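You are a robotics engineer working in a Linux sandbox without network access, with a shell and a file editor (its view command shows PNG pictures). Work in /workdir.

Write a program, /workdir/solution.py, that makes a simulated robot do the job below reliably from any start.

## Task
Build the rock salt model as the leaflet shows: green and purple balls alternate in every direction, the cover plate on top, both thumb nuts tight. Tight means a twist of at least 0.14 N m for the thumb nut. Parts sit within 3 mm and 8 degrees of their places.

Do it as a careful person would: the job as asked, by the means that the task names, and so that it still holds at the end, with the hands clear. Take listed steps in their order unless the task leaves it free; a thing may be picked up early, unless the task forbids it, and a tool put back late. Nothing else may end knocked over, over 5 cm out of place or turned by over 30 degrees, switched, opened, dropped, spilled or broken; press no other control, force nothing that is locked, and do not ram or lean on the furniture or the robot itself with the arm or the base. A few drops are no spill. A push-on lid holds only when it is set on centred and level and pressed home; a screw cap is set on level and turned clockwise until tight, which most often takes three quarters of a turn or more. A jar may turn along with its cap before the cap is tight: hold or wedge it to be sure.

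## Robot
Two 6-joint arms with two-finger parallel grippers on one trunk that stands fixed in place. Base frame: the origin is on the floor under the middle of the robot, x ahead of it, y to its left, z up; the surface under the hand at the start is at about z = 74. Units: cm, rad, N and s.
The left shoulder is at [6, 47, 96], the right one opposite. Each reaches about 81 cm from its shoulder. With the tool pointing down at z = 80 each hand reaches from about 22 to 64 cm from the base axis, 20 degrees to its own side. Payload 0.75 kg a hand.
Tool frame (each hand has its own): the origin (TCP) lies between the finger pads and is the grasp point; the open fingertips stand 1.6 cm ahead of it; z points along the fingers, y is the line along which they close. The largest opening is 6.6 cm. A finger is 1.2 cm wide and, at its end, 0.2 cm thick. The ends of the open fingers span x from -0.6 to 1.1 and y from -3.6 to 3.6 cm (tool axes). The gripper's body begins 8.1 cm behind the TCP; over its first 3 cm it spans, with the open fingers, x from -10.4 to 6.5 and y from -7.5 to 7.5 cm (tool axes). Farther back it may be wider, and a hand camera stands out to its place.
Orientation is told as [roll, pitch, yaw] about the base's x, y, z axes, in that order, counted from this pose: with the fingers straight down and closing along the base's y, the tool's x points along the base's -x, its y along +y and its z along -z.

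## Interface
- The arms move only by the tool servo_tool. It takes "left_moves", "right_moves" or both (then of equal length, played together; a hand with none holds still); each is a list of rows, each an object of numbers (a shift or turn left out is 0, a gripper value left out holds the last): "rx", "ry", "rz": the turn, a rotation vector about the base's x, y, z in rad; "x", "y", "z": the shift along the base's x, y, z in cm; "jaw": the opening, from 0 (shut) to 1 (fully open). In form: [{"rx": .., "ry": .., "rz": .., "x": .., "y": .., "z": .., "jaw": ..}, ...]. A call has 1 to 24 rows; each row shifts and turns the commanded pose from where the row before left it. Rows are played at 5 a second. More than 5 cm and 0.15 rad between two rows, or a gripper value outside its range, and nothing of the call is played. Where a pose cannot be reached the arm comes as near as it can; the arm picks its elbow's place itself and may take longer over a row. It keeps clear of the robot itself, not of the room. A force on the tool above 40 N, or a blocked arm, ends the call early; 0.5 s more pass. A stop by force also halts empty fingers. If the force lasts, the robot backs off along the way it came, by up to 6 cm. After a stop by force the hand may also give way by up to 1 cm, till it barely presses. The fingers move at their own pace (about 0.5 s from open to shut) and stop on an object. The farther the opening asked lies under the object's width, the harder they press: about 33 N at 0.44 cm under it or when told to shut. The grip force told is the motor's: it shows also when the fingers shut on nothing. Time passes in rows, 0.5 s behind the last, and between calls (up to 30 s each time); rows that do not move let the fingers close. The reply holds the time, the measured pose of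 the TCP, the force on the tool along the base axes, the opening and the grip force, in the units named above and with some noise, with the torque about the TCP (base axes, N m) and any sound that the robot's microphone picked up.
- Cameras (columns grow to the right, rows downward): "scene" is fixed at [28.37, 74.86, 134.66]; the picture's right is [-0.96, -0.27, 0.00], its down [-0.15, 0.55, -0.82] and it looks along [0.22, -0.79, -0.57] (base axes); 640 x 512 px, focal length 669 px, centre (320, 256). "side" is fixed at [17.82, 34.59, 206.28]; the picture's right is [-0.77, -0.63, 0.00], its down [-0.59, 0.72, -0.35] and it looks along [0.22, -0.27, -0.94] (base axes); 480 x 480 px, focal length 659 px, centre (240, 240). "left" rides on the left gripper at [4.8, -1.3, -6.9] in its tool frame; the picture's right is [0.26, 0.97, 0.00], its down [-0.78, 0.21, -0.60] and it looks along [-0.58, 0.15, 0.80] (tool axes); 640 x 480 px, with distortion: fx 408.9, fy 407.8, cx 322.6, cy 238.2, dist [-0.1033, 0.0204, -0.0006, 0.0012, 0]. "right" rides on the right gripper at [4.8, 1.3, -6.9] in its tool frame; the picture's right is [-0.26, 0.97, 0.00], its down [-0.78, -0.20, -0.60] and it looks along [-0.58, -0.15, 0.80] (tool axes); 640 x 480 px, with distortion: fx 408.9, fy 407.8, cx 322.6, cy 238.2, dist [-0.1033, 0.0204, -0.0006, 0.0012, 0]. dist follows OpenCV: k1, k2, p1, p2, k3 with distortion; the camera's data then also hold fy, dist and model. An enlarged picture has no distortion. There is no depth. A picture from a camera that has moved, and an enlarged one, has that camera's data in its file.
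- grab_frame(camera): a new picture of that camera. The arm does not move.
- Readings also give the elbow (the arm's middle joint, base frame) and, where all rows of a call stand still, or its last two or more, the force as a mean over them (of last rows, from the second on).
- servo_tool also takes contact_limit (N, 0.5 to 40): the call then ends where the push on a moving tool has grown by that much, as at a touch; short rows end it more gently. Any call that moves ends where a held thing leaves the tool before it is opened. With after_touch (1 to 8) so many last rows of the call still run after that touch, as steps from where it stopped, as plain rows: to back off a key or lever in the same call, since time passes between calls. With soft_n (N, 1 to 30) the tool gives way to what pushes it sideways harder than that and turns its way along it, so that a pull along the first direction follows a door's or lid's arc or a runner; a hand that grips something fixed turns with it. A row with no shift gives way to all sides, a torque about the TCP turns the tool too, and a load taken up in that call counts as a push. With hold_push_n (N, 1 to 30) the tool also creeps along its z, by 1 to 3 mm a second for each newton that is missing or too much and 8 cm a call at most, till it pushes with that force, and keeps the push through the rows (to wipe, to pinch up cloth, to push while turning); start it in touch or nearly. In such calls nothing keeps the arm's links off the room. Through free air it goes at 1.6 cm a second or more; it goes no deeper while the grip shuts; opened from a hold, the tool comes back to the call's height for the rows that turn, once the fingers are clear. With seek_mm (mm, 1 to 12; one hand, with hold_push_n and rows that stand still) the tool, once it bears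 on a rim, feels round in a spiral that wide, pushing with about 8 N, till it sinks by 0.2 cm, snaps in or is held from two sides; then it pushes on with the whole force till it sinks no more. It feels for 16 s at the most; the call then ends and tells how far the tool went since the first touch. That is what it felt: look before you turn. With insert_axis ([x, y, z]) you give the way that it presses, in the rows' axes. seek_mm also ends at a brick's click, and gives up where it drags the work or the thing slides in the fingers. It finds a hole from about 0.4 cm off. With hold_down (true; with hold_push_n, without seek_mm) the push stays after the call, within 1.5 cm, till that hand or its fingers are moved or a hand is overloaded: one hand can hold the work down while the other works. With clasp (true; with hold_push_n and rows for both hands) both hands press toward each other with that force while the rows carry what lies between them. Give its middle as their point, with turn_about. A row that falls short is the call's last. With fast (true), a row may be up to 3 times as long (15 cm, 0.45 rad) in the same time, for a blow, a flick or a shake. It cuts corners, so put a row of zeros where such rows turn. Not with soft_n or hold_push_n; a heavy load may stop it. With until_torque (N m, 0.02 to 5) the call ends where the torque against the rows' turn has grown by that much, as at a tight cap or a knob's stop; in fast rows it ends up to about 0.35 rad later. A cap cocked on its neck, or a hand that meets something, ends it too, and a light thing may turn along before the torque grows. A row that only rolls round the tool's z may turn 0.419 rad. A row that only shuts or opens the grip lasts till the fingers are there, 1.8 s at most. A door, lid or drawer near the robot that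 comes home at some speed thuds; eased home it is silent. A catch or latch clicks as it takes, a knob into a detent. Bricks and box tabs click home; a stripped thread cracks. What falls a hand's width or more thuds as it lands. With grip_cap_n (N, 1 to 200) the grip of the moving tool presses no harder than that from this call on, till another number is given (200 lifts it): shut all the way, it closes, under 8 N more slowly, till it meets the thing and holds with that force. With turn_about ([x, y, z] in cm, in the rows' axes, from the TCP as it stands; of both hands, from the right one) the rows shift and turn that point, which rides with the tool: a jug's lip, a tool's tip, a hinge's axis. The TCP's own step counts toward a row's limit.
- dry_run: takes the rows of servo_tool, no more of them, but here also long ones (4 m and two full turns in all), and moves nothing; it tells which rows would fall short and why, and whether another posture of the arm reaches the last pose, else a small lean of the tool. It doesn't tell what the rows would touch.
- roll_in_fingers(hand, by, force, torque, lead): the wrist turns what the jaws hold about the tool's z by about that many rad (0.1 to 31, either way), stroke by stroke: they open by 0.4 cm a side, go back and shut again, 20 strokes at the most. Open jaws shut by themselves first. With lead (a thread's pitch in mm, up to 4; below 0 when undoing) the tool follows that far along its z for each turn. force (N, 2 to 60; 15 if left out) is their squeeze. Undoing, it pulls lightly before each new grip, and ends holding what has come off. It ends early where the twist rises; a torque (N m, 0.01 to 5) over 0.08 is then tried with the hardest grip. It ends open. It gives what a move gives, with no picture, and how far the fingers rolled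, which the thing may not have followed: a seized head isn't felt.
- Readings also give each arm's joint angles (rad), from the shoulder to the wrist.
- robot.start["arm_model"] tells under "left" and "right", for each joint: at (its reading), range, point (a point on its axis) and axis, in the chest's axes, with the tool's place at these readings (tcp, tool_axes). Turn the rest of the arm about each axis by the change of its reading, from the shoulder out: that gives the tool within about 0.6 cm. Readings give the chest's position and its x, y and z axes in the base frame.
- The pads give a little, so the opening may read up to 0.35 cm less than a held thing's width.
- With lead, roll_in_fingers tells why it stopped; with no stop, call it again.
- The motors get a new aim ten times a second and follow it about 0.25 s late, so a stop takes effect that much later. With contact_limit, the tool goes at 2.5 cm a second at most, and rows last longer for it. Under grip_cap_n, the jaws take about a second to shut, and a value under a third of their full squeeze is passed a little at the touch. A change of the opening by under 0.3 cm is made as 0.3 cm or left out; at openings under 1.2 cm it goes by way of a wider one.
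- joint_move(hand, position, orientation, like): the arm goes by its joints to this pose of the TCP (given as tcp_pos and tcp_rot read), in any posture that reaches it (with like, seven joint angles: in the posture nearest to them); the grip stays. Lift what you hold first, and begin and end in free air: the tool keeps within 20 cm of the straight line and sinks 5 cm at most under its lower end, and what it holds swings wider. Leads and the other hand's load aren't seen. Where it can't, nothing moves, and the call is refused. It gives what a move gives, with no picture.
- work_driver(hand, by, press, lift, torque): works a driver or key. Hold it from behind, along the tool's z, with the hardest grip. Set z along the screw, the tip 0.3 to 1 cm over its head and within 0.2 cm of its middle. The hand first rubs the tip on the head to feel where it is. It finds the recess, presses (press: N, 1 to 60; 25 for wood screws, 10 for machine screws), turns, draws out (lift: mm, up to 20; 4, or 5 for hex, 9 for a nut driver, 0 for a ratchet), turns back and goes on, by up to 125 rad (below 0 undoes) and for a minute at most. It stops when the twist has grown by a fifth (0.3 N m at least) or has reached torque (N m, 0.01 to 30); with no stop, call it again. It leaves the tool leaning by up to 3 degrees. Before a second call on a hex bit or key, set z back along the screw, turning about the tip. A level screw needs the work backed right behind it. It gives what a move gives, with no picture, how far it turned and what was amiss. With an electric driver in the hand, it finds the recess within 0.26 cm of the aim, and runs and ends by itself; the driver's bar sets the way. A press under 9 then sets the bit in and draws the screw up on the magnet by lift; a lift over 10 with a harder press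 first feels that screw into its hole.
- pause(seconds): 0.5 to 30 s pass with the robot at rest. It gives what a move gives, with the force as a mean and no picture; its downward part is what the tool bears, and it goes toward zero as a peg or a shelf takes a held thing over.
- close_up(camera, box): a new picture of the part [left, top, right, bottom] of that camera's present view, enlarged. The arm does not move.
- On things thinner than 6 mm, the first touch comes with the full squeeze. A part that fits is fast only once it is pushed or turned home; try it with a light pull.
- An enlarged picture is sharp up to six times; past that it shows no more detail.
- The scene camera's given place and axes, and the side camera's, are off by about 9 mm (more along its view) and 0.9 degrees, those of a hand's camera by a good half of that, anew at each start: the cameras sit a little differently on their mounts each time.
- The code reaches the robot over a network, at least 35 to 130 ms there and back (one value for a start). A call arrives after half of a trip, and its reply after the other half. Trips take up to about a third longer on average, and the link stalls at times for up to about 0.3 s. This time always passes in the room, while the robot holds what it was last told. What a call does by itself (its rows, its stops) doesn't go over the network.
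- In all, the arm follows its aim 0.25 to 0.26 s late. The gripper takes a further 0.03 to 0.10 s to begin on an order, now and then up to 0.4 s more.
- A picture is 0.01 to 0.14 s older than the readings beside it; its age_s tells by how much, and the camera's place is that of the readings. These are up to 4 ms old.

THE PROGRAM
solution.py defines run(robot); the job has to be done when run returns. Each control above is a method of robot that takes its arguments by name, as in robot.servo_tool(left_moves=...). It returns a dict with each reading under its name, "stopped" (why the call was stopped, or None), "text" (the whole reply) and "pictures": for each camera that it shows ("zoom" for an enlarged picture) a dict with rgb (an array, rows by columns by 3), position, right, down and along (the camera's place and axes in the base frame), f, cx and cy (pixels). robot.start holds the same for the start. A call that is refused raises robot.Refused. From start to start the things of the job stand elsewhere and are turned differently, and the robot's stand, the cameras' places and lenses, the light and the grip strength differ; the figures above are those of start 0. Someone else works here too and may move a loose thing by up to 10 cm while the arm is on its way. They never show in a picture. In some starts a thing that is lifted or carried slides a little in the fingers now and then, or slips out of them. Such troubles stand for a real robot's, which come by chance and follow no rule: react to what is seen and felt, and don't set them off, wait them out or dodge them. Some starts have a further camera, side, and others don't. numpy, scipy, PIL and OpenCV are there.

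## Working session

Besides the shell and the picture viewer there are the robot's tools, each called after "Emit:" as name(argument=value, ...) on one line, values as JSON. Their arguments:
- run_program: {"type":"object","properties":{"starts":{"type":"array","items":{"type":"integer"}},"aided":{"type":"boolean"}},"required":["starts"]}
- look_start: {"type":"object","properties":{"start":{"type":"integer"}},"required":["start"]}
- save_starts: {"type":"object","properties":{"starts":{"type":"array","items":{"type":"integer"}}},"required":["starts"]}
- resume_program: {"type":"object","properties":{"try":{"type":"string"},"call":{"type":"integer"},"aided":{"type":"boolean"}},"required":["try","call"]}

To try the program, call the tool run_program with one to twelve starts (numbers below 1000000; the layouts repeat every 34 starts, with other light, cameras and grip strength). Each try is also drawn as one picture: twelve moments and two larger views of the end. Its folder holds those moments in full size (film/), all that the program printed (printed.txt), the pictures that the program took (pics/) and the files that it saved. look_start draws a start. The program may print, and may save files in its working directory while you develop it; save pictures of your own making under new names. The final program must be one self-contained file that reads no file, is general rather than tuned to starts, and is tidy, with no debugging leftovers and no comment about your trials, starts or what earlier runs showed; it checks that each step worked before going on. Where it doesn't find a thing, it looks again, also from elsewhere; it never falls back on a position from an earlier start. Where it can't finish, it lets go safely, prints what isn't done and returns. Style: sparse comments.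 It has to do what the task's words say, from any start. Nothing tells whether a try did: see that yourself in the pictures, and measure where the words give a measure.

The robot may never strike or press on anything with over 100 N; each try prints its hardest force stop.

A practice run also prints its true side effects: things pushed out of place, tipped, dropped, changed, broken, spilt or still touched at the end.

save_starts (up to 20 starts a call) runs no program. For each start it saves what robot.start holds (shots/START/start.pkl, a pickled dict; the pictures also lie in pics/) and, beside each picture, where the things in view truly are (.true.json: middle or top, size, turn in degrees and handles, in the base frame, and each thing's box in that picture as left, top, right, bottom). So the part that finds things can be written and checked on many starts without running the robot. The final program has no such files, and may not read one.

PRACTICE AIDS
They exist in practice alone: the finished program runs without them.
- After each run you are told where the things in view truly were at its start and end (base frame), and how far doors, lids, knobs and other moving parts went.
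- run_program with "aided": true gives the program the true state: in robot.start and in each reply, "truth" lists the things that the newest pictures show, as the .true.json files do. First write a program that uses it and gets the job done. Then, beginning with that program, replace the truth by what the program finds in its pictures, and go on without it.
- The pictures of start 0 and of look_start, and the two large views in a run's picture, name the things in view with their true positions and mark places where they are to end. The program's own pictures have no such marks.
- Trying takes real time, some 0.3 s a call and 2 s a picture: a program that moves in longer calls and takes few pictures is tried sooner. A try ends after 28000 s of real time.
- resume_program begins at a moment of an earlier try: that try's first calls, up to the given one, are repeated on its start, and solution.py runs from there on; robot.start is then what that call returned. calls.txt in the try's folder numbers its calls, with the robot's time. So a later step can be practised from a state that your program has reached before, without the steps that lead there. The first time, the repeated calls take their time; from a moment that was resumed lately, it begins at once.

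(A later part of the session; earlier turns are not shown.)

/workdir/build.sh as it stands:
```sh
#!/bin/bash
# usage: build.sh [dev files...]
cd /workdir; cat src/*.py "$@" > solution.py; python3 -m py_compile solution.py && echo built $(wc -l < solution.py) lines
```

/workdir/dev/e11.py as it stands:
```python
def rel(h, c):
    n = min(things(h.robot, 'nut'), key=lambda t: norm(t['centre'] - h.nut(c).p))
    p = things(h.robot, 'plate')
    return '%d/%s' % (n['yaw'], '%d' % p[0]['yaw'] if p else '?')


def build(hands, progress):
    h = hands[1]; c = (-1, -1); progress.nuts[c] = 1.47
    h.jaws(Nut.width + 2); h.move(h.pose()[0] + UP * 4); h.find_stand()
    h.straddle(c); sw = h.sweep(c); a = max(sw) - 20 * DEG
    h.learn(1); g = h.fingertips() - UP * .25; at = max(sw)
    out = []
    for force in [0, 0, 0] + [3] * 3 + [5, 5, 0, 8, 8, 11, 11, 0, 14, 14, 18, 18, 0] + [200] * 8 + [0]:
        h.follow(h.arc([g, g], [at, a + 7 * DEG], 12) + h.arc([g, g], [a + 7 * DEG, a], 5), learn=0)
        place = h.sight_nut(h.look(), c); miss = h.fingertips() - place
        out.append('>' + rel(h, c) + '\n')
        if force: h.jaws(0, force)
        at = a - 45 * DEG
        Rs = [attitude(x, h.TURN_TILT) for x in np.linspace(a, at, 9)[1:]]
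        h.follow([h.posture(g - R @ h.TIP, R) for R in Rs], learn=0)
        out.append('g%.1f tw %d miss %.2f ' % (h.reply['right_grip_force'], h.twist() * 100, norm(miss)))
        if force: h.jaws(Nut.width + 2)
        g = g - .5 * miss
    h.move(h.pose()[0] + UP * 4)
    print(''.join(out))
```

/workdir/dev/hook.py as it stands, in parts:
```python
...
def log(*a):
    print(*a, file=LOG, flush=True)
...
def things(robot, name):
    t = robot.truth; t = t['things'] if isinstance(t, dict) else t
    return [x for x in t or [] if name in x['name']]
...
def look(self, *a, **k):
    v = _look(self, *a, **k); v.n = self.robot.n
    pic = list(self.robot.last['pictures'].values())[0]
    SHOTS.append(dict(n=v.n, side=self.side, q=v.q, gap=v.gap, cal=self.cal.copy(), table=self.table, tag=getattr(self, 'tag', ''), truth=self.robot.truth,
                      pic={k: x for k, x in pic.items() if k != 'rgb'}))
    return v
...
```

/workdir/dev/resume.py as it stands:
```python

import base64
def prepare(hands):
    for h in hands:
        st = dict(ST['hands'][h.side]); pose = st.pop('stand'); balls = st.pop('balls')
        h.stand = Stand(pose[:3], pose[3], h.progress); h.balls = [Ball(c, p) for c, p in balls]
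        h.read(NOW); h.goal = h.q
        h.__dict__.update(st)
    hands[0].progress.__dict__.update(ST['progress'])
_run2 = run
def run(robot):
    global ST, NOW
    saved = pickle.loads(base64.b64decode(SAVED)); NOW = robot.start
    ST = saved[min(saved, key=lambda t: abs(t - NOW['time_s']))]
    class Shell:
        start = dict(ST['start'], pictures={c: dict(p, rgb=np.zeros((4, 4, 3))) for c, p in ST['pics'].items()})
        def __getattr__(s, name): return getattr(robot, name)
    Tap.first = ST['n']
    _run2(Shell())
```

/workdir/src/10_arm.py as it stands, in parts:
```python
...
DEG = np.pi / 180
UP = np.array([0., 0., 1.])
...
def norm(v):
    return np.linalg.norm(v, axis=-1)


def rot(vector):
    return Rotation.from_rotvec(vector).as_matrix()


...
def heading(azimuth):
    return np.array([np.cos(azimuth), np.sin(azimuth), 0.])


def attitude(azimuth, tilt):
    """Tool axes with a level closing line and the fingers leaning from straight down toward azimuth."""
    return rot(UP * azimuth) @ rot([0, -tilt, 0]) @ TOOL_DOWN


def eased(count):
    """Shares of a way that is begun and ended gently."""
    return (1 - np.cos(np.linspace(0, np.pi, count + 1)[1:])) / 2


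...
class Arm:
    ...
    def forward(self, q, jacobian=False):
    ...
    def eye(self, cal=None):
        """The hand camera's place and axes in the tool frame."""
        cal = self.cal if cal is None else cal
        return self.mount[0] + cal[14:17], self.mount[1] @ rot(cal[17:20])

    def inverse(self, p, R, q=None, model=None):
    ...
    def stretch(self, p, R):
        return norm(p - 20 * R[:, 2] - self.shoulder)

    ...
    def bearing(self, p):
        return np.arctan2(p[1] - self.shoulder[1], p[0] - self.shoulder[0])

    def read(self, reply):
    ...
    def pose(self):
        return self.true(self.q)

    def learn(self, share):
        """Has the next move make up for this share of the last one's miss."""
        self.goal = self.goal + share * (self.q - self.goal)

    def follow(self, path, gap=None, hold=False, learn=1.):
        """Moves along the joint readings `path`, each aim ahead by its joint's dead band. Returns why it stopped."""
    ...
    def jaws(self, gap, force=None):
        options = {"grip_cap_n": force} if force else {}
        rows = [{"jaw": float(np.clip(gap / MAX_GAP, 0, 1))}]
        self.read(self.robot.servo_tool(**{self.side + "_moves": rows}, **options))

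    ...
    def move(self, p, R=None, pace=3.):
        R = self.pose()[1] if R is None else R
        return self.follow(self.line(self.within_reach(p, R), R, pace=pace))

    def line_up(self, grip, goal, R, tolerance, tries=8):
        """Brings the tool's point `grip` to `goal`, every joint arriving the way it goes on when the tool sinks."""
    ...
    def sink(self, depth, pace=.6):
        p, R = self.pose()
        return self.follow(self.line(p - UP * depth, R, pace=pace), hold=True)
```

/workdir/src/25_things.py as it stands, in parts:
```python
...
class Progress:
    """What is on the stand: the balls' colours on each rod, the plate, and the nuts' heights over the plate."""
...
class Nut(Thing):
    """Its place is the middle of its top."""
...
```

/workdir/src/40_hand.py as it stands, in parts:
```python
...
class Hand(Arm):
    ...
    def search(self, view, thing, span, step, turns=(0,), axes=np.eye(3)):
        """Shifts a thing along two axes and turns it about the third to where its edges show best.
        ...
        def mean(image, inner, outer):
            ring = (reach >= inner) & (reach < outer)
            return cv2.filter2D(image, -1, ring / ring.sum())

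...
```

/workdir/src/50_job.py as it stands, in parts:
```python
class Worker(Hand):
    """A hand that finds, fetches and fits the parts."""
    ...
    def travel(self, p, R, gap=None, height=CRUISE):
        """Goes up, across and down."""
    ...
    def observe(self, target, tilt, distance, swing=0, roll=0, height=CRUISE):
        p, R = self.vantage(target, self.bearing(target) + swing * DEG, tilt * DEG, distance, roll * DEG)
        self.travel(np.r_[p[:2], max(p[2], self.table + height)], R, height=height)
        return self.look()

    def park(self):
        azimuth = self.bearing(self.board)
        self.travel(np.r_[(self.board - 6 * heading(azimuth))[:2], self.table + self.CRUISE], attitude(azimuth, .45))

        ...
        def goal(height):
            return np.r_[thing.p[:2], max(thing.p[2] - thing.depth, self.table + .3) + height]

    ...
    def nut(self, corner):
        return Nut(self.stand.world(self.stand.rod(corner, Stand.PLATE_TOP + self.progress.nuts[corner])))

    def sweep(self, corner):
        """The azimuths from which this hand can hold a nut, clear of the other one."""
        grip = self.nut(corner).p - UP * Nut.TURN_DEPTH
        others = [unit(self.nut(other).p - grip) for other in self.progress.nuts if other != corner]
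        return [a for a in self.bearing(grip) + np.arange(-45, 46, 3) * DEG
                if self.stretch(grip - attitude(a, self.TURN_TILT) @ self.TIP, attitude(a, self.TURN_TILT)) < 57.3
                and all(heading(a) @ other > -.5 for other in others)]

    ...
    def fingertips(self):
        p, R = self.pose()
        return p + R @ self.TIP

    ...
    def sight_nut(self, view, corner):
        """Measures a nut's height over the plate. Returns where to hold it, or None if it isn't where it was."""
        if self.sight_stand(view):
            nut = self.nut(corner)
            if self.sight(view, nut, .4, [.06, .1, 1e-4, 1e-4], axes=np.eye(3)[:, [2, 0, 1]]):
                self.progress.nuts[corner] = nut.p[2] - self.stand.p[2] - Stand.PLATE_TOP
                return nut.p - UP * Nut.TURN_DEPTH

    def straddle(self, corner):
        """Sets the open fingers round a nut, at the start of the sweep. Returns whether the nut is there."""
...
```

```bash
cd /workdir; sed -i 's/; h.find_stand()//' dev/e11.py; ./build.sh dev/hook.py dev/full.py dev/st.py dev/resume.py dev/e11.py
```

```text
built 1551 lines
```

Emit:
resume_program(try="026_start127", call=1092, aided=true)

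```text
start 127: the program ran to its end; ended at 2064 s after 135 calls; force stops 0; side effects: none; picture: runs/030_start127/film.png
truly, at the start (base frame, cm): sodium ball middle [48.9, -18.2, 76.3], turned -87.0 degrees; sodium ball middle [43.1, -24.5, 76.3], turned -87.0 degrees; chloride ball middle [49.3, -24.2, 77.2], turned -87.0 degrees; chloride ball middle [48.6, -12.2, 77.2], turned -87.0 degrees; sodium ball middle [42.4, -12.5, 76.3], turned -87.0 degrees; sodium ball middle [42.1, 14.8, 76.3], turned -125.0 degrees; chloride ball middle [42.7, -18.5, 77.2], turned -87.0 degrees; chloride ball middle [45.6, 19.7, 77.2], turned -125.0 degrees; sodium ball middle [37.0, 18.3, 76.3], turned -125.0 degrees; sodium ball middle [40.5, 23.3, 76.3], turned -125.0 degrees; chloride ball middle [49.0, 24.6, 77.2], turned -125.0 degrees; chloride ball middle [43.9, 28.2, 77.2], turned -125.0 degrees; cover plate middle [60.6, -20.1, 76.0], turned -77.0 degrees; thumb nut middle [59.2, -13.9, 75.5], turned 103.0 degrees; thumb nut middle [62.1, -26.4, 75.5], turned 103.0 degrees; peg board middle [45.8, -18.4, 75.1], turned -87.0 degrees
truly, at the end (base frame, cm): sodium ball middle [53.6, -0.1, 83.9], turned -36.0 degrees; sodium ball middle [53.5, -0.1, 77.8], turned -35.0 degrees; chloride ball middle [53.6, -0.1, 80.8], turned -36.0 degrees; chloride ball middle [50.2, -0.3, 83.9], turned -36.0 degrees; sodium ball middle [50.2, -0.3, 80.9], turned -37.0 degrees; sodium ball middle [49.9, 3.0, 83.9], turned -162.0 degrees; chloride ball middle [50.2, -0.4, 77.8], turned -34.0 degrees; chloride ball middle [50.0, 2.9, 80.8], turned -164.0 degrees; sodium ball middle [50.0, 3.0, 77.8], turned -169.0 degrees; chloride ball middle [53.3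, 3.3, 83.9], turned -165.0 degrees; chloride ball middle [53.3, 3.2, 77.8], turned -173.0 degrees; cover plate middle [51.7, 1.5, 86.3], turned 4.0 degrees; thumb nut middle [50.2, -0.4, 87.4], turned 85.0 degrees; thumb nut middle [53.3, 3.2, 87.4], turned 155.0 degrees; lattice stand middle [51.8, 1.4, 80.9], turned -85.0 degrees; peg board middle [42.8, 21.9, 75.1], turned -126.0 degrees
>124/4
g0.1 tw 9 miss 0.19 >124/4
g0.2 tw 9 miss 0.13 >124/4
g0.1 tw 11 miss 0.13 >124/4
g4.7 tw 11 miss 0.06 >123/4
g3.0 tw 13 miss 0.06 >123/4
g4.1 tw 9 miss 0.08 >122/4
g6.3 tw 9 miss 0.11 >120/4
g6.2 tw 9 miss 0.06 >119/4
g0.0 tw 7 miss 0.10 >119/4
g7.0 tw 8 miss 0.13 >117/4
g7.4 tw 12 miss 0.10 >116/4
g10.5 tw 12 miss 0.11 >109/4
g11.3 tw 14 miss 0.08 >106/4
g0.1 tw 11 miss 0.12 >106/4
g13.2 tw 17 miss 0.06 >101/4
g13.3 tw 17 miss 0.07 >101/4
g15.8 tw 18 miss 0.10 >93/4
g16.7 tw 23 miss 0.13 >91/4
g0.1 tw 5 miss 0.08 >91/4
g23.2 tw 24 miss 0.06 >87/4
g22.6 tw 24 miss 0.04 >86/4
g23.2 tw 21 miss 0.08 >86/4
g23.0 tw 26 miss 0.13 >86/4
g23.2 tw 28 miss 0.10 >86/4
g23.3 tw 22 miss 0.13 >85/4
g23.3 tw 27 miss 0.12 >85/4
g23.4 tw 19 miss 0.08 >85/4
g0.1 tw 4 miss 0.05 
The rock salt model is built.
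```

```bash
cd /workdir; cat > dev/lab.py <<'EOF'


def rel(h, c):
    n = min(things(h.robot, 'nut'), key=lambda t: norm(t['centre'] - h.nut(c).p))
    return n['yaw']


class Lab:
    def __init__(s, h, c):
        s.h, s.c = h, c
        h.progress.nuts[c] = 1.47
        h.jaws(Nut.width + 2); h.move(h.pose()[0] + UP * 4)
        h.straddle(c); s.top = max(h.sweep(c)); h.learn(1)
        s.g = h.fingertips() - UP * .25
        s.state = np.r_[s.top, h.TURN_TILT, h.TIP, 0, s.g]

    def go(s, az, tilt, point, g, rows, roll=0, ease=True):
        h = s.h; new = np.r_[az, tilt, point, roll, g]; q = h.goal; path = []
        for t in eased(rows) if ease else np.linspace(0, 1, rows + 1)[1:]:
            x = s.state + t * (new - s.state); R = attitude(x[0], x[1]) @ rot(UP * x[5])
            q = h.inverse(x[6:] - R @ x[2:5], R, q); path.append(q)
        s.state = new
        return h.follow(path, learn=0)

    def stroke(s, force=200, span=70, start=10, tilt=43, ahead=0, deeper=0, press=0, push=0, side=0, knots=1, rows=12, back=False, roll=0):
        h = s.h; a, b = s.top - start * DEG, s.top - (start + span) * DEG
        if back: a, b = b, a
        t = tilt * DEG
        point = h.TIP - ahead * np.array([-np.cos(t), 0, np.sin(t)]) + deeper * np.array([-np.sin(t), 0, -np.cos(t)])
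        for _ in range(3):
            s.go(a + np.sign(a - b) * 7 * DEG, t, point, s.g, 14, roll * DEG); s.go(a, t, point, s.g, 5, roll * DEG)
            place = h.sight_nut(h.look(), s.c)
            if place is None: place = h.nut(s.c).p - UP * Nut.TURN_DEPTH
            p, R = h.pose(); miss = p + R @ point - place
            s.g = s.g - .7 * miss
            if norm(miss) < .2: break
        g = s.g + .7 * miss
        if force: h.jaws(0, force)
        gap = h.gap
        for k in range(knots):
            az = a + (b - a) * (k + 1) / knots
            load = g - UP * press + push * heading(az) + side * heading(az + np.pi / 2)
            if k == 0 and (press or push or side): s.go(a, t, point, g - UP * press + push * heading(a) + side * heading(a + np.pi / 2), 4, roll * DEG)
            s.go(az, t, point, load, rows // knots, roll * DEG, ease=knots > 1)
        p, R = h.pose(); tw = h.torque[2] - np.cross(R @ point, h.force)[2] / 100; gf = h.reply[h.side + '_grip_force']
        off = (p + R @ point - place) @ rot(UP * b)
        if press or push or side: s.go(b, t, point, g, 4, roll * DEG)
        if force: h.jaws(Nut.width + 2)
        h.look()
        return rel(h, s.c), 'tw%d g%.0f gap%.2f %s' % (tw * 100, gf, gap, np.round(off * 100).astype(int).tolist())

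    def trial(s, n=2, undo=True, **k):
        out = [s.stroke(**dict(k, force=0))[1].split()[0]] + ['%d %s' % s.stroke(**k) for _ in range(n)]
        if undo:
            for _ in range(3):
                y = s.stroke(**dict(k, back=True, span=min(k.get('span', 70), max(20, 130 - rel(s.h, s.c)))))[0]; out.append('<%d' % y)
                if y > 112: break
        print(k, ' | '.join(out))
EOF
cat > dev/e12.py <<'EOF'


def build(hands, progress):
    lab = Lab(hands[1], (-1, -1))
    lab.stroke(force=0)
    lab.trial()
    lab.trial(span=90, start=0, knots=4, rows=24)
    lab.trial(deeper=.2)
    lab.trial(deeper=-.35)
    lab.trial(ahead=.3)
    lab.trial(ahead=-.3)
    lab.trial(press=1.)
    lab.trial(press=-1.)
    lab.trial(tilt=55)
    lab.h.move(lab.h.pose()[0] + UP * 4)
EOF
./build.sh dev/hook.py dev/full.py dev/st.py dev/resume.py dev/lab.py dev/e12.py
```

```text
built 1597 lines
```

Emit:
resume_program(try="026_start127", call=1092, aided=true)

```text
start 127: the program ran to its end; ended at 2610 s after 512 calls; force stops 0; side effects: none; picture: runs/031_start127/film.png
truly, at the start (base frame, cm): sodium ball middle [48.9, -18.2, 76.3], turned -87.0 degrees; sodium ball middle [43.1, -24.5, 76.3], turned -87.0 degrees; chloride ball middle [49.3, -24.2, 77.2], turned -87.0 degrees; chloride ball middle [48.6, -12.2, 77.2], turned -87.0 degrees; sodium ball middle [42.4, -12.5, 76.3], turned -87.0 degrees; sodium ball middle [42.1, 14.8, 76.3], turned -125.0 degrees; chloride ball middle [42.7, -18.5, 77.2], turned -87.0 degrees; chloride ball middle [45.6, 19.7, 77.2], turned -125.0 degrees; sodium ball middle [37.0, 18.3, 76.3], turned -125.0 degrees; sodium ball middle [40.5, 23.3, 76.3], turned -125.0 degrees; chloride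 ball middle [49.0, 24.6, 77.2], turned -125.0 degrees; chloride ball middle [43.9, 28.2, 77.2], turned -125.0 degrees; cover plate middle [60.6, -20.1, 76.0], turned -77.0 degrees; thumb nut middle [59.2, -13.9, 75.5], turned 103.0 degrees; thumb nut middle [62.1, -26.4, 75.5], turned 103.0 degrees; peg board middle [45.8, -18.4, 75.1], turned -87.0 degrees
truly, at the end (base frame, cm): sodium ball middle [52.3, -2.4, 83.9], turned -50.0 degrees; sodium ball middle [52.2, -2.5, 77.8], turned -43.0 degrees; chloride ball middle [52.3, -2.4, 80.8], turned -45.0 degrees; chloride ball middle [49.0, -2.2, 83.9], turned -44.0 degrees; sodium ball middle [49.0, -2.2, 80.9], turned -45.0 degrees; sodium ball middle [49.2, 1.1, 83.9], turned -173.0 degrees; chloride ball middle [49.0, -2.3, 77.8], turned -42.0 degrees; chloride ball middle [49.2, 1.1, 80.8], turned -172.0 degrees; sodium ball middle [49.2, 1.1, 77.8], turned -177.0 degrees; chloride ball middle [52.6, 0.9, 83.9], turned -173.0 degrees; chloride ball middle [52.5, 0.8, 77.8], turned 179.0 degrees; cover plate middle [50.7, -0.7, 86.3], turned -5.0 degrees; thumb nut middle [49.0, -2.3, 87.4], turned 95.0 degrees; thumb nut middle [52.5, 0.8, 87.4], turned 146.0 degrees; lattice stand middle [50.7, -0.7, 80.9], turned -94.0 degrees; peg board middle [42.8, 21.9, 75.1], turned -126.0 degrees
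{} tw7 | 95 tw26 g23 gap1.99 [7, 5, -3] | 92 tw24 g23 gap1.99 [7, 4, 4] | <93 | <110 | <129
{'span': 90, 'start': 0, 'knots': 4, 'rows': 24} tw18 | 94 tw23 g23 gap1.99 [5, 5, 7] | 94 tw26 g23 gap1.99 [0, 3, 0] | <95 | <96 | <97
{'deeper': 0.2} tw12 | 97 tw31 g23 gap1.99 [20, 0, 9] | 96 tw23 g23 gap1.99 [23, 7, 12] | <97 | <97 | <98
{'deeper': -0.35} tw11 | 97 tw22 g23 gap1.95 [4, 1, 6] | 97 tw23 g23 gap1.99 [9, 0, 6] | <97 | <98 | <98
{'ahead': 0.3} tw7 | 98 tw24 g23 gap1.95 [13, 4, 13] | 97 tw21 g23 gap1.95 [9, 5, 8] | <98 | <98 | <99
{'ahead': -0.3} tw9 | 98 tw22 g23 gap1.95 [6, 0, 5] | 98 tw31 g23 gap1.95 [2, 0, 1] | <98 | <99 | <99
{'press': 1.0} tw36 | 99 tw30 g23 gap1.95 [39, 0, -16] | 96 tw28 g23 gap1.95 [46, 5, -9] | <96 | <97 | <96
{'press': -1.0} tw16 | 96 tw28 g23 gap1.99 [-13, -7, 21] | 95 tw27 g23 gap1.99 [-5, -13, 41] | <95 | <96 | <97
{'tilt': 55} tw25 | 96 tw-2 g15 gap1.99 [-49, -50, 116] | 94 tw36 g23 gap1.99 [3, -38, 38] | <95 | <95 | <95
The rock salt model is built.
```

```bash
cd /workdir; python3 - <<'EOF'
s=open('dev/lab.py').read()
s=s.replace("    return n['yaw']\n","    p = things(h.robot, 'plate')\n    if p: h.plate_yaw = p[0]['yaw']\n    return n['yaw'] - h.plate_yaw\n")
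s=s.replace("def go(s, az, tilt, point, g, rows, roll=0, ease=True):","def go(s, az, tilt, point, g, rows, roll=0, ease=True, gap=None):")
s=s.replace("return h.follow(path, learn=0)","return h.follow(path, gap, learn=0)")
s=s.replace("back=False, roll=0):","back=False, roll=0, twirl=0, flying=0, shove=0):")
s=s.replace("        if force: h.jaws(0, force)\n","        if flying: h.jaws(flying, 200)\n        elif force: h.jaws(0, force)\n        if twirl: roll += twirl; s.go(a, t, point, g, 4, roll * DEG)\n        if shove: s.go(a, t, point, g + shove * heading(a), 6); s.go(a, t, point, g + .6 * heading(a), 4); point = point - .6 * np.array([-np.cos(t), 0, np.sin(t)]); s.state[2:5] = point; s.state[6:] = g\n")
s=s.replace("roll * DEG, ease=knots > 1)","roll * DEG, ease=knots > 1, gap=0 if flying else None)")
s=s.replace("out = [s.stroke(**dict(k, force=0))[1].split()[0]] + [","out = [")
s=s.replace("undo=True","undo=False")
open('dev/lab.py','w').write(s)
EOF
cat > dev/e12.py <<'EOF'


def build(hands, progress):
    lab = Lab(hands[1], (-1, -1))
    lab.stroke(force=0)
    lab.trial(3)
    lab.trial(2, span=45, start=20, rows=8)
    lab.trial(3, flying=4.5)
    lab.trial(2, twirl=10)
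    lab.trial(2, twirl=-10)
    lab.trial(2, ahead=-.6, shove=2)
    lab.trial(2, tilt=33, start=30, span=40, rows=8)
    lab.trial(2, side=1.2)
    lab.trial(2, side=-1.2)
    lab.h.move(lab.h.pose()[0] + UP * 4)
EOF
./build.sh dev/hook.py dev/full.py dev/st.py dev/resume.py dev/lab.py dev/e12.py
```

```text
built 1602 lines
```

Emit:
resume_program(try="026_start127", call=1092, aided=true)

```text
start 127: the program ran to its end; ended at 2083 s after 179 calls; force stops 0; side effects: none; picture: runs/032_start127/film.png
truly, at the start (base frame, cm): sodium ball middle [48.9, -18.2, 76.3], turned -87.0 degrees; sodium ball middle [43.1, -24.5, 76.3], turned -87.0 degrees; chloride ball middle [49.3, -24.2, 77.2], turned -87.0 degrees; chloride ball middle [48.6, -12.2, 77.2], turned -87.0 degrees; sodium ball middle [42.4, -12.5, 76.3], turned -87.0 degrees; sodium ball middle [42.1, 14.8, 76.3], turned -125.0 degrees; chloride ball middle [42.7, -18.5, 77.2], turned -87.0 degrees; chloride ball middle [45.6, 19.7, 77.2], turned -125.0 degrees; sodium ball middle [37.0, 18.3, 76.3], turned -125.0 degrees; sodium ball middle [40.5, 23.3, 76.3], turned -125.0 degrees; chloride ball middle [49.0, 24.6, 77.2], turned -125.0 degrees; chloride ball middle [43.9, 28.2, 77.2], turned -125.0 degrees; cover plate middle [60.6, -20.1, 76.0], turned -77.0 degrees; thumb nut middle [59.2, -13.9, 75.5], turned 103.0 degrees; thumb nut middle [62.1, -26.4, 75.5], turned 103.0 degrees; peg board middle [45.8, -18.4, 75.1], turned -87.0 degrees
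truly, at the end (base frame, cm): sodium ball middle [53.7, 0.1, 83.9], turned -36.0 degrees; sodium ball middle [53.7, 0.0, 77.8], turned -35.0 degrees; chloride ball middle [53.7, 0.0, 80.8], turned -36.0 degrees; chloride ball middle [50.3, -0.3, 83.9], turned -36.0 degrees; sodium ball middle [50.4, -0.3, 80.9], turned -36.0 degrees; sodium ball middle [50.0, 3.0, 83.9], turned -161.0 degrees; chloride ball middle [50.4, -0.3, 77.8], turned -33.0 degrees; chloride ball middle [50.1, 3.0, 80.8], turned -164.0 degrees; sodium ball middle [50.1, 3.0, 77.8], turned -168.0 degrees; chloride ball middle [53.4, 3.4, 83.9], turned -165.0 degrees; chloride ball middle [53.4, 3.3, 77.8], turned -173.0 degrees; cover plate middle [51.8, 1.6, 86.3], turned 4.0 degrees; thumb nut middle [50.4, -0.3, 87.4], turned 85.0 degrees; thumb nut middle [53.4, 3.3, 87.4], turned 155.0 degrees; lattice stand middle [51.9, 1.5, 80.9], turned -85.0 degrees; peg board middle [42.8, 21.9, 75.1], turned -126.0 degrees
{} 92 tw25 g23 gap1.99 [14, -1, -3] | 88 tw27 g23 gap1.99 [18, 4, 1] | 87 tw28 g23 gap1.99 [4, 5, 4]
{'span': 45, 'start': 20, 'rows': 8} 87 tw21 g23 gap1.95 [9, -2, 7] | 86 tw22 g24 gap1.95 [7, -1, 17]
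{'flying': 4.5} 82 tw23 g23 gap4.49 [25, 4, -2] | 82 tw23 g24 gap4.49 [7, 2, -6] | 82 tw16 g23 gap4.49 [19, 2, -3]
{'twirl': 10} 82 tw25 g23 gap2.03 [2, 8, 8] | 82 tw31 g23 gap2.03 [12, 7, 25]
{'twirl': -10} 81 tw25 g23 gap2.07 [6, -3, 22] | 81 tw23 g23 gap2.07 [2, -1, 23]
{'ahead': -0.6, 'shove': 2} 81 tw19 g24 gap1.99 [-11, 7, -10] | 81 tw20 g23 gap1.99 [-4, 9, -16]
{'tilt': 33, 'start': 30, 'span': 40, 'rows': 8} 81 tw23 g23 gap1.99 [2, -4, 8] | 81 tw26 g23 gap1.99 [20, 3, 10]
{'side': 1.2} 81 tw24 g23 gap1.99 [70, 2, 8] | 81 tw22 g22 gap1.99 [66, -1, 3]
{'side': -1.2} 81 tw16 g23 gap1.99 [-38, -10, 4] | 81 tw16 g24 gap1.99 [-42, -9, 8]
The rock salt model is built.
```

```bash
cd /workdir; cat > dev/e13.py <<'EOF'


def build(hands, progress):
    left, h = hands; c = (-1, -1)
    lab = Lab(h, c)
    lab.stroke(force=0)
    lab.trial(4)
    lab.trial(2, ahead=.7, deeper=.2)
    lab.trial(2, ahead=1.05, deeper=.2)
    h.move(h.pose()[0] + UP * 4); h.look()
    before = np.array(things(h.robot, 'plate')[0]['centre']); yaw = h.plate_yaw
    h.travel(np.array([35, -25, 98.]), attitude(.6, .3))
    R = attitude(-70 * DEG, 45 * DEG); s = left.stand.p.copy()
    left.travel(np.r_[s[0], s[1] + 8.5, left.table + 1.1] - R @ left.TIP, R, 5)
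    left.move(np.r_[s[0], s[1] - 8.5, left.table + 1.1] - R @ left.TIP, R, 1.)
    left.move(np.r_[s[0] - 2, s[1] + 2, left.table + 5] - R @ left.TIP, R); left.park()
    h.observe(h.stand.p + [0, -12, 8], 20, 22, height=20)
    t = things(h.robot, 'plate')[0]; print(before, t)
    h.stand.pose[:2] += (np.array(t['centre']) - before)[:2]; h.stand.pose[3] += (t['yaw'] - yaw) * DEG
    grip = h.sight_nut(h.observe(h.nut(c).p - UP, 25, 12, 0, height=16.5), c); print('grip', grip, rel(h, c))
    R = attitude(h.bearing(grip), 0); point = np.array([0, 0, 1.555]); grip = grip - UP * .1
    print('stretch', h.stretch(grip - R @ point, R))
    h.travel(grip + UP * 3 - R @ point, R, Nut.width + 2, 16.5)
    for _ in range(2):
        g = h.sight_nut(h.look(), c); grip = grip if g is None else g - UP * .1
        h.line_up(point, grip + UP * 2, R, .1)
    h.sink(2); h.look()
    p, Rn = h.pose(); print('miss', p + Rn @ point - grip, rel(h, c))
    for torque in (.1, .14, .2, .3):
        r = h.robot.roll_in_fingers(hand='right', by=2., force=15, torque=torque, lead=.8); h.read(r); h.look()
        print(torque, rel(h, c), r['stopped'], '|', ' '.join(l for l in r['text'].split('\n') if not l.startswith(('left_', 'right_', 'chest', 'time')))[:400])
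    for torque in (.05, .08, .11, .14, .17, .2, 0):
        h.jaws(3.2); R = h.pose()[1]; z = R[:, 2]
        rows = lambda a, n: [dict(zip(('rx', 'ry', 'rz'), (z * a).tolist()))] * n
        h.read(h.robot.servo_tool(right_moves=rows(-.15, 6))); h.read(h.robot.servo_tool(right_moves=rows(.05, 3))); t0 = h.torque[2]
        h.jaws(0, 200); q0 = h.q[5]
        r = h.robot.servo_tool(right_moves=rows(.05, 15), **({'until_torque': torque} if torque else {})); h.read(r); t1 = h.torque[2]; q1 = h.q[5]
        h.jaws(3.2); h.look()
        print(torque, rel(h, c), 'turned %.2f tz %.2f -> %.2f' % (q1 - q0, t0, t1), r['stopped'])
        h.read(h.robot.servo_tool(right_moves=rows((.75 - abs(q1 - q0)) / 6, 6)))
EOF
./build.sh dev/hook.py dev/full.py dev/st.py dev/resume.py dev/lab.py dev/e13.py
```

```text
built 1627 lines
```

Emit:
resume_program(try="026_start127", call=1092, aided=true)

```text
start 127: the program crashed; ended at 1946 s after 86 calls; force stops 0; side effects: none; picture: runs/033_start127/film.png
truly, at the start (base frame, cm): sodium ball middle [48.9, -18.2, 76.3], turned -87.0 degrees; sodium ball middle [43.1, -24.5, 76.3], turned -87.0 degrees; chloride ball middle [49.3, -24.2, 77.2], turned -87.0 degrees; chloride ball middle [48.6, -12.2, 77.2], turned -87.0 degrees; sodium ball middle [42.4, -12.5, 76.3], turned -87.0 degrees; sodium ball middle [42.1, 14.8, 76.3], turned -125.0 degrees; chloride ball middle [42.7, -18.5, 77.2], turned -87.0 degrees; chloride ball middle [45.6, 19.7, 77.2], turned -125.0 degrees; sodium ball middle [37.0, 18.3, 76.3], turned -125.0 degrees; sodium ball middle [40.5, 23.3, 76.3], turned -125.0 degrees; chloride ball middle [49.0, 24.6, 77.2], turned -125.0 degrees; chloride ball middle [43.9, 28.2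, 77.2], turned -125.0 degrees; cover plate middle [60.6, -20.1, 76.0], turned -77.0 degrees; thumb nut middle [59.2, -13.9, 75.5], turned 103.0 degrees; thumb nut middle [62.1, -26.4, 75.5], turned 103.0 degrees; peg board middle [45.8, -18.4, 75.1], turned -87.0 degrees
truly, at the end (base frame, cm): sodium ball middle [53.7, -4.4, 83.9], turned -59.0 degrees; sodium ball middle [53.6, -4.4, 77.8], turned -57.0 degrees; chloride ball middle [53.7, -4.4, 80.8], turned -58.0 degrees; chloride ball middle [50.5, -3.4, 83.9], turned -58.0 degrees; sodium ball middle [50.5, -3.4, 80.9], turned -58.0 degrees; sodium ball middle [51.5, -0.2, 83.9], turned 172.0 degrees; chloride ball middle [50.5, -3.4, 77.8], turned -56.0 degrees; chloride ball middle [51.5, -0.2, 80.8], turned 175.0 degrees; sodium ball middle [51.5, -0.2, 77.8], turned 170.0 degrees; chloride ball middle [54.7, -1.2, 83.9], turned 173.0 degrees; chloride ball middle [54.6, -1.2, 77.8], turned 165.0 degrees; cover plate middle [52.6, -2.3, 86.3], turned -18.0 degrees; thumb nut middle [50.5, -3.4, 87.4], turned 69.0 degrees; thumb nut middle [54.7, -1.2, 87.4], turned 133.0 degrees; lattice stand middle [52.6, -2.3, 80.9], turned -107.0 degrees; peg board middle [42.8, 21.9, 75.1], turned -126.0 degrees
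{} 94 tw25 g23 gap1.99 [9, 3, -1] | 89 tw28 g23 gap1.99 [10, 2, 5] | 88 tw27 g23 gap1.99 [15, 6, 7] | 87 tw23 g23 gap1.99 [12, 1, 10]
{'ahead': 0.7, 'deeper': 0.2} 87 tw16 g24 gap1.95 [79, -72, 5] | 87 tw2 g12 gap1.68 [40, -34, 69]
{'ahead': 1.05, 'deeper': 0.2} 87 tw0 g14 gap0.00 [34, 10, 39] | 87 tw1 g16 gap0.00 [27, 12, 40]
[52.6 -0.4 86.3] {'name': 'cover plate', 'centre': [52.6, -2.3, 86.3], 'size': [5.6, 5.6, 0.8], 'yaw': -18.0, 'tilt': 0, 'foot_top_z': [85.9, 86.7]}
grip None 87.0
Traceback (most recent call last):
  File "solution.py", line 1524, in run
    _run2(Shell())
    ~~~~~^^^^^^^^^
  File "solution.py", line 1501, in run
    try: _run(robot)
         ~~~~^^^^^^^
  File "solution.py", line 1405, in run
    build(hands, progress)
    ~~~~~^^^^^^^^^^^^^^^^^
  File "solution.py", line 1608, in build
    R = attitude(h.bearing(grip), 0); point = np.array([0, 0, 1.555]); grip = grip - UP * .1
                 ~~~~~~~~~^^^^^^
  File "solution.py", line 154, in bearing
    return np.arctan2(p[1] - self.shoulder[1], p[0] - self.shoulder[0])
                      ~^^^
TypeError: 'NoneType' object is not subscriptable
```

View /workdir/runs/033_start127/film.png

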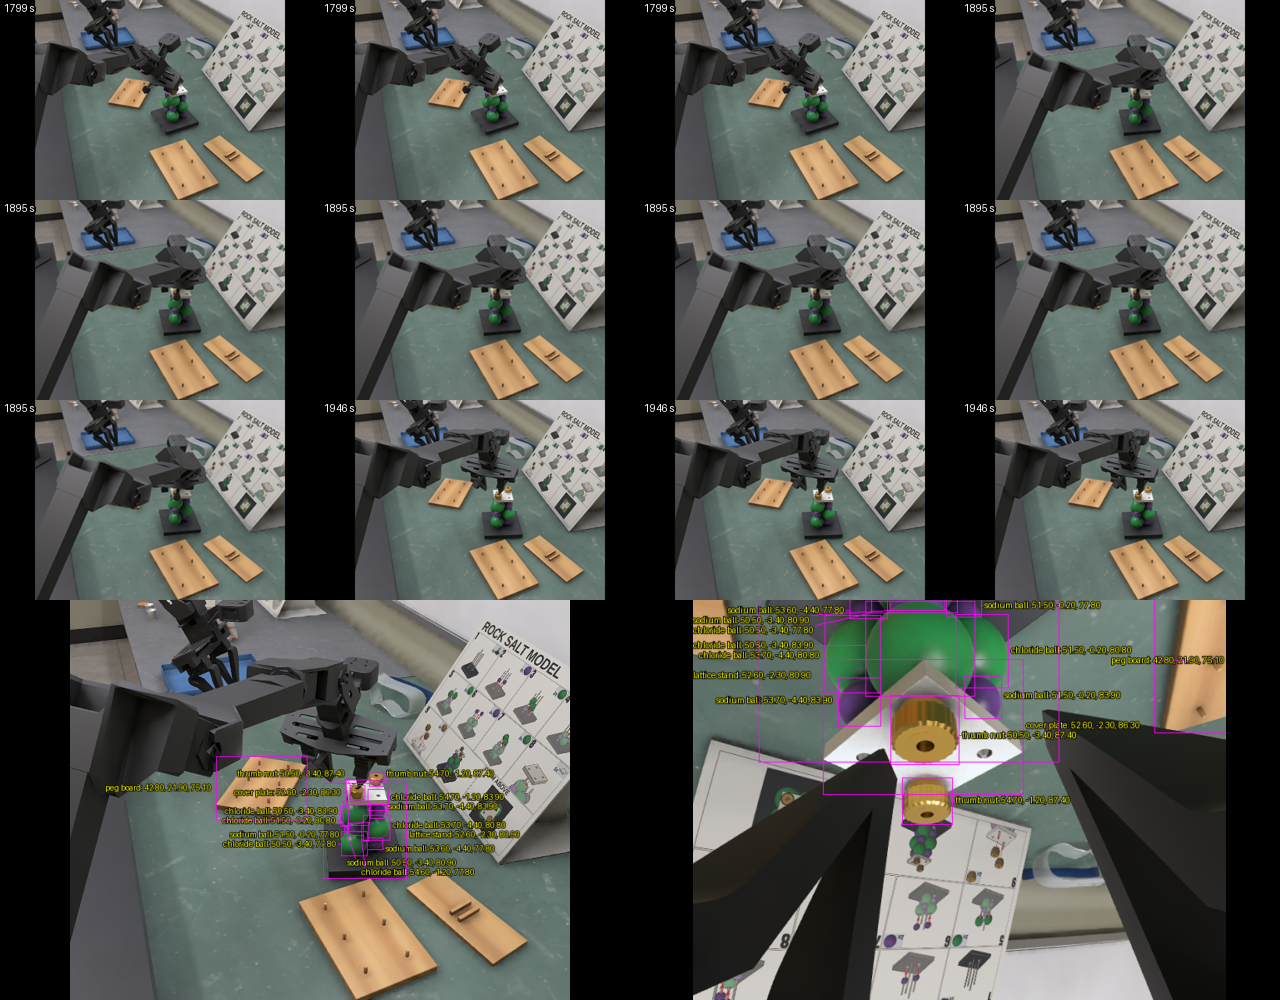

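```bash
cd /workdir; cat runs/033_start127/log.txt | cut -c1-160 | head -30; ls runs/033_start127/pics | head -50 | tr '\n' ' '; cat dev/off.py dev/tile.py
```

```text
  #1143 r sight_stand False q 0.38 [52.26  1.69 75.75  0.09]
  #1143 r sight_nut FAIL q 0.38
  #1145 STOP stopped in row 7 (right hand): the held thing left the tool; the commanded pose is now the measured one
  #1150 r sight_stand False q 0.30 [52.26  1.69 75.75  0.09]
  #1150 r sight_nut FAIL q 0.30
  #1153 r sight_stand False q 0.29 [52.26  1.69 75.75  0.09]
  #1153 r sight_nut FAIL q 0.29
  #1160 r sight_stand False q 0.38 [52.26  1.69 75.75  0.09]
  #1160 r sight_nut FAIL q 0.38
  #1163 r sight_stand False q 0.40 [52.26  1.69 75.75  0.09]
  #1163 r sight_nut FAIL q 0.40
  #1172 STOP stopped in row 18 (left hand): the arm was blocked (hand on something outside); the commanded pose is now the measured one
  #1178 r sight_stand False q 0.25 [52.26 -0.21 75.75  0.02]
  #1178 r sight_nut FAIL q 0.25
END 1178 1945.9 24
1167_right.json 1167_right.png 1174_right.json 1174_right.png 1176_right.json 1176_right.png 1179_right.json 1179_right.png 1183_right.json 1183_right.png 1186_right.json 1186_right.png 1190_right.json 1190_right.png 1193_right.json 1193_right.png 1197_right.json 1197_right.png 1200_right.json 1200_right.png 1204_right.json 1204_right.png 1207_right.json 1207_right.png 1211_right.json 1211_right.png 1214_right.json 1214_right.png 1218_right.json 1218_right.png 1222_right.json 1222_right.png 1225_right.json 1225_right.png 1229_right.json 1229_right.png 1232_right.json 1232_right.png 1235_right.json 1235_right.png 1239_right.json 1239_right.png 1241_right.json 1241_right.png 1248_right.json 1248_right.png 1250_right.json 1250_right.png import sys,glob,pickle,json,time,numpy as np,cv2
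sys.path.insert(0,'/workdir')
exec(''.join(open(f).read() for f in sorted(glob.glob('/workdir/src/*.py'))))
np.set_printoptions(precision=2, suppress=True, linewidth=200)
class Fake: pass
def load(run):
    d=pickle.load(open(f'/workdir/runs/{run}/shots.pkl','rb'))
    r=Fake();r.start=dict(d['start']);r.start['pictures']={c:dict(p,rgb=np.zeros((4,4,3))) for c,p in d['pics'].items()}
    d['hands']={s:Hand(r,s) for s in('left','right')};d['run']=run
    fs=sorted([f for f in glob.glob(f'/workdir/runs/{run}/pics/*.png') if '/000_' not in f and '_scene' not in f and '_side' not in f],key=lambda f:int(f.split('/')[-1].split('_')[0]))
    assert len(fs)>=len(d['shots']),(len(fs),len(d['shots']))
    for s,f in zip(d['shots'],fs): s['file']=f
    return d
def view(d,s,cal=True):
    f=s['file']
    v=View(dict(s['pic'],rgb=cv2.imread(f)[:,:,::-1]));v.q=s['q'];v.gap=s['gap'];v.n=s['n']
    h=d['hands'][s['side']]
    if cal: h.cal=s['cal'].copy();h.table=s['table']
    h.q=v.q;h.gap=v.gap
    return h.place_camera(v)
def draw(v,pts=(),col=(0,0,255),im=None,text=None):
    im=(255*(v.image/255)**.8).astype(np.uint8)[:,:,::-1].copy() if im is None else im
    for u in pts:
        if np.abs(u).max()<3000: cv2.circle(im,tuple((u*16).round().astype(int)),16,col,-1,cv2.LINE_AA,4)
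    if text: cv2.putText(im,text,(5,470),0,.7,(0,255,255),2)
    return im
def sheet(ims,n,f='/workdir/dev/t.png'):
    ims=list(ims)
    while len(ims)%n: ims.append(ims[0]*0)
    cv2.imwrite(f,np.vstack([np.hstack(ims[i:i+n]) for i in range(0,len(ims),n)]))
import cv2,numpy as np,sys
out=sys.argv[1]; n=int(sys.argv[2]); fs=sys.argv[3:]
ims=[]
for f in fs:
    im=cv2.imread(f); 
    s=min(640/im.shape[1],512/im.shape[0]); im=cv2.resize(im,None,fx=s,fy=s)
    c=np.zeros((512,640,3),np.uint8); c[:im.shape[0],:im.shape[1]]=im
    cv2.putText(c,f.split('/')[-1],(5,505),0,0.6,(0,0,255),2)
    ims.append(c)
while len(ims)%n: ims.append(ims[0]*0)
cv2.imwrite(out,np.vstack([np.hstack(ims[i:i+n]) for i in range(0,len(ims),n)]))
```

```bash
cd /workdir; cat > dev/e14.py <<'EOF'


def build(hands, progress):
    left, h = hands; c = (-1, -1); progress.nuts[c] = 1.47
    lab = Lab.__new__(Lab); lab.h, lab.c = h, c
    print('t', h.reply['time_s'], 'gap', h.gap, h.reply['right_grip_force'])
    h.jaws(Nut.width + 2)
    R = h.pose()[1]; lab.g = h.fingertips(); lab.top = max(h.sweep(c))
    lab.state = np.r_[np.arctan2(R[1, 2], R[0, 2]), h.TURN_TILT, h.TIP, 0, lab.g]
    h.look(); print('now', rel(h, c), lab.state[0] / DEG, lab.top / DEG)
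    lab.trial(3, span=90, start=0, knots=4, rows=24)
    h.move(h.pose()[0] + UP * 4)
EOF
./build.sh dev/hook.py dev/full.py dev/st.py dev/resume.py dev/lab.py dev/e14.py; sed -n '1083,1103p' runs/026_start127/calls.txt | tr '\n' ';'; wc -l runs/026_start127/calls.txt; tail -1 runs/026_start127/log.txt
```

```text
built 1599 lines
1083 1783.2 s servo_tool;1084 1784.5 s servo_tool;1085 1790.0 s servo_tool;1086 1791.2 s servo_tool;1087 1791.2 s grab_frame;1088 1792.2 s servo_tool;1089 1794.0 s servo_tool;1090 1795.8 s servo_tool;1091 1797.5 s servo_tool;1092 1799.4 s servo_tool;1093 1800.8 s servo_tool;1094 1806.2 s servo_tool;1095 1807.4 s servo_tool;1096 1807.4 s grab_frame;1097 1808.4 s servo_tool;1098 1810.2 s servo_tool;1099 1812.0 s servo_tool;1100 1813.8 s servo_tool;1101 1815.5 s servo_tool;1102 1816.7 s servo_tool;1103 1822.3 s servo_tool;1123 runs/026_start127/calls.txt
END 1123 1854.3 222
```

Emit:
resume_program(try="026_start127", call=1092, aided=true)

```text
start 127: the program ran to its end; ended at 1865 s after 42 calls; force stops 0; side effects: none; picture: runs/034_start127/film.png
truly, at the start (base frame, cm): sodium ball middle [48.9, -18.2, 76.3], turned -87.0 degrees; sodium ball middle [43.1, -24.5, 76.3], turned -87.0 degrees; chloride ball middle [49.3, -24.2, 77.2], turned -87.0 degrees; chloride ball middle [48.6, -12.2, 77.2], turned -87.0 degrees; sodium ball middle [42.4, -12.5, 76.3], turned -87.0 degrees; sodium ball middle [42.1, 14.8, 76.3], turned -125.0 degrees; chloride ball middle [42.7, -18.5, 77.2], turned -87.0 degrees; chloride ball middle [45.6, 19.7, 77.2], turned -125.0 degrees; sodium ball middle [37.0, 18.3, 76.3], turned -125.0 degrees; sodium ball middle [40.5, 23.3, 76.3], turned -125.0 degrees; chloride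 ball middle [49.0, 24.6, 77.2], turned -125.0 degrees; chloride ball middle [43.9, 28.2, 77.2], turned -125.0 degrees; cover plate middle [60.6, -20.1, 76.0], turned -77.0 degrees; thumb nut middle [59.2, -13.9, 75.5], turned 103.0 degrees; thumb nut middle [62.1, -26.4, 75.5], turned 103.0 degrees; peg board middle [45.8, -18.4, 75.1], turned -87.0 degrees
truly, at the end (base frame, cm): sodium ball middle [53.7, 0.1, 83.9], turned -36.0 degrees; sodium ball middle [53.6, 0.0, 77.8], turned -35.0 degrees; chloride ball middle [53.7, 0.1, 80.8], turned -36.0 degrees; chloride ball middle [50.3, -0.2, 83.9], turned -36.0 degrees; sodium ball middle [50.3, -0.2, 80.9], turned -36.0 degrees; sodium ball middle [50.0, 3.1, 83.9], turned -162.0 degrees; chloride ball middle [50.3, -0.3, 77.8], turned -33.0 degrees; chloride ball middle [50.1, 3.1, 80.8], turned -164.0 degrees; sodium ball middle [50.0, 3.1, 77.8], turned -168.0 degrees; chloride ball middle [53.4, 3.4, 83.9], turned -164.0 degrees; chloride ball middle [53.3, 3.3, 77.8], turned -173.0 degrees; cover plate middle [51.8, 1.6, 86.3], turned 4.0 degrees; thumb nut middle [50.3, -0.3, 87.4], turned 108.0 degrees; thumb nut middle [53.4, 3.4, 87.4], turned 155.0 degrees; lattice stand middle [51.8, 1.6, 80.9], turned -85.0 degrees; peg board middle [42.8, 21.9, 75.1], turned -126.0 degrees
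t 1801.0 gap 1.99 22.7
now 120.0 -2.366183626304423 91.41936512122717
{'span': 90, 'start': 0, 'knots': 4, 'rows': 24} 108 tw31 g23 gap1.99 [-12, 9, -20] | 105 tw32 g23 gap1.99 [-6, 4, -7] | 104 tw34 g22 gap1.99 [-1, 10, -1]
The rock salt model is built.
```

```bash
cd /workdir; cat > dev/tw.py <<'EOF'
import sys,re,glob,numpy as np
for d in sorted(sum((glob.glob(f'/workdir/runs/{a}_*') for a in sys.argv[1:]),[])):
    segs=[];
    for l in open(d+'/log.txt'):
        if 'CHECK' in l and 'tighten' in l: segs.append([])
        m=re.search(r'#(\d+) (\w) L h (\S+) .* tw (\S+) g (\d+)(?: T\[.*?\] y(-?\d+))?',l)
        if m: segs[-1].append((m[2],float(m[3]),eval(m[4]),int(m[5]),int(m[6] or 0)))
    for s in segs:
        if len(s)<10: continue
        free=np.median([x[2] for x in s if x[3]<15],0)
        hard=[x for x in s if x[3]>=15]
        print(d[-3:],s[0][0],'g',hard[-1][3] if hard else 0,'n',len(s),'rise',[int(np.mean(x[2]-free)) for x in hard][-7:],(np.mean([x[2] for x in hard[-2:]],0)-free).round().astype(int) if hard else '', 'yaw',[x[4] for x in s[-5:]])
EOF
python3 dev/tw.py 026
cat > dev/e15.py <<'EOF'


def _run(robot):
    h = Worker(robot, "right", Progress())
    az = h.bearing(h.pose()[0])
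    def joint_torque():
        return h.forward(h.q, True)[2].T @ np.r_[h.force / 100, h.torque]
    for reach, tilt in [(30, 0), (42, 0), (54, 0), (50, 25), (58, 45), (50, -25), (42, -50)]:
        R = attitude(az, tilt * DEG); p = np.r_[(h.shoulder + reach * heading(az))[:2], 100]
        h.move(p, R); q = h.goal.copy(); out = []
        for j in (1, 2, 4, 5):
            t = []
            for s in (1, -1, 1, -1, 1, -1):
                e = np.eye(6)[j] * s * (.05 if j < 3 else .1)
                h.follow([q - e, q - e, q - .66 * e, q - .33 * e, q], learn=0)
                t.append(joint_torque()[j])
            out.append('j%d %.2f (%.2f)' % (j, (np.mean(t[::2]) - np.mean(t[1::2])) / 2, np.mean(t)))
        print(reach, tilt, *out)
EOF
./build.sh dev/hook.py dev/full.py dev/e15.py
```

```text
104 l g 31 n 34 rise [7, 7, 3, 7, 15, 13, 17] [16 14 12 18] yaw [140, 139, 137, 136, 135]
104 r g 31 n 28 rise [-1, 0, 1, 9, 14, 13, 12] [12 15 14 10] yaw [122, 92, 91, 89, 88]
106 l g 27 n 46 rise [5, 5, 6, 7, 9, 4, 6] [6 8 8 0] yaw [91, 91, 90, 90, 90]
108 l g 25 n 29 rise [-1, 0, 0, 5, 12, 12, 9] [10 14  6 14] yaw [-152, 131, 125, 124, 122]
108 r g 25 n 35 rise [8, 5, 8, 7, 10, 9, 10] [10 10  8 11] yaw [74, 73, 72, 71, 70]
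110 l g 28 n 35 rise [7, 4, 5, 8, 9, 8, 11] [ 7  8 14 11] yaw [118, 117, 116, 115, 114]
110 r g 28 n 31 rise [5, 5, 9, 6, 13, 13, 13] [12 16 10 14] yaw [92, 91, 90, 88, 87]
113 l g 33 n 28 rise [-1, 0, -1, 11, 10, 8, 12] [11 12  2 16] yaw [-163, 126, 122, 121, 119]
113 r g 33 n 28 rise [1, -1, 1, 6, 19, 16, 17] [23 11 19 16] yaw [106, 23, 16, 14, 12]
114 l g 34 n 28 rise [3, 0, -1, 7, 12, 14, 10] [18  6 16 10] yaw [-165, 108, 101, 99, 98]
114 r g 33 n 27 rise [0, -1, 0, 0, 12, 11, 14] [16 10 14 12] yaw [168, 78, 52, 50, 48]
121 l g 33 n 29 rise [0, 0, -1, 8, 15, 14, 18] [20 14 13 20] yaw [-164, 109, 94, 92, 90]
121 r g 33 n 28 rise [0, 1, 2, 16, 12, 13] [20  8 10 14] yaw [171, 79, 53, 51, 50]
124 l g 30 n 29 rise [0, -4, 9, 8, 13, 11, 12] [21  6 17  3] yaw [110, 108, 107, 105, 103]
124 r g 30 n 34 rise [6, 8, 9, 9, 11, 8, 12] [12  7  9 14] yaw [95, 94, 93, 92, 91]
127 l g 24 n 37 rise [9, 8, 8, 10, 8, 11, 11] [ 6 10 13 17] yaw [157, 156, 156, 155, 155]
127 r g 23 n 27 rise [-2, -2, 10, 14, 14] [18 12 14 12] yaw [-146, 123, 61, 60, 59]
built 1520 lines
```

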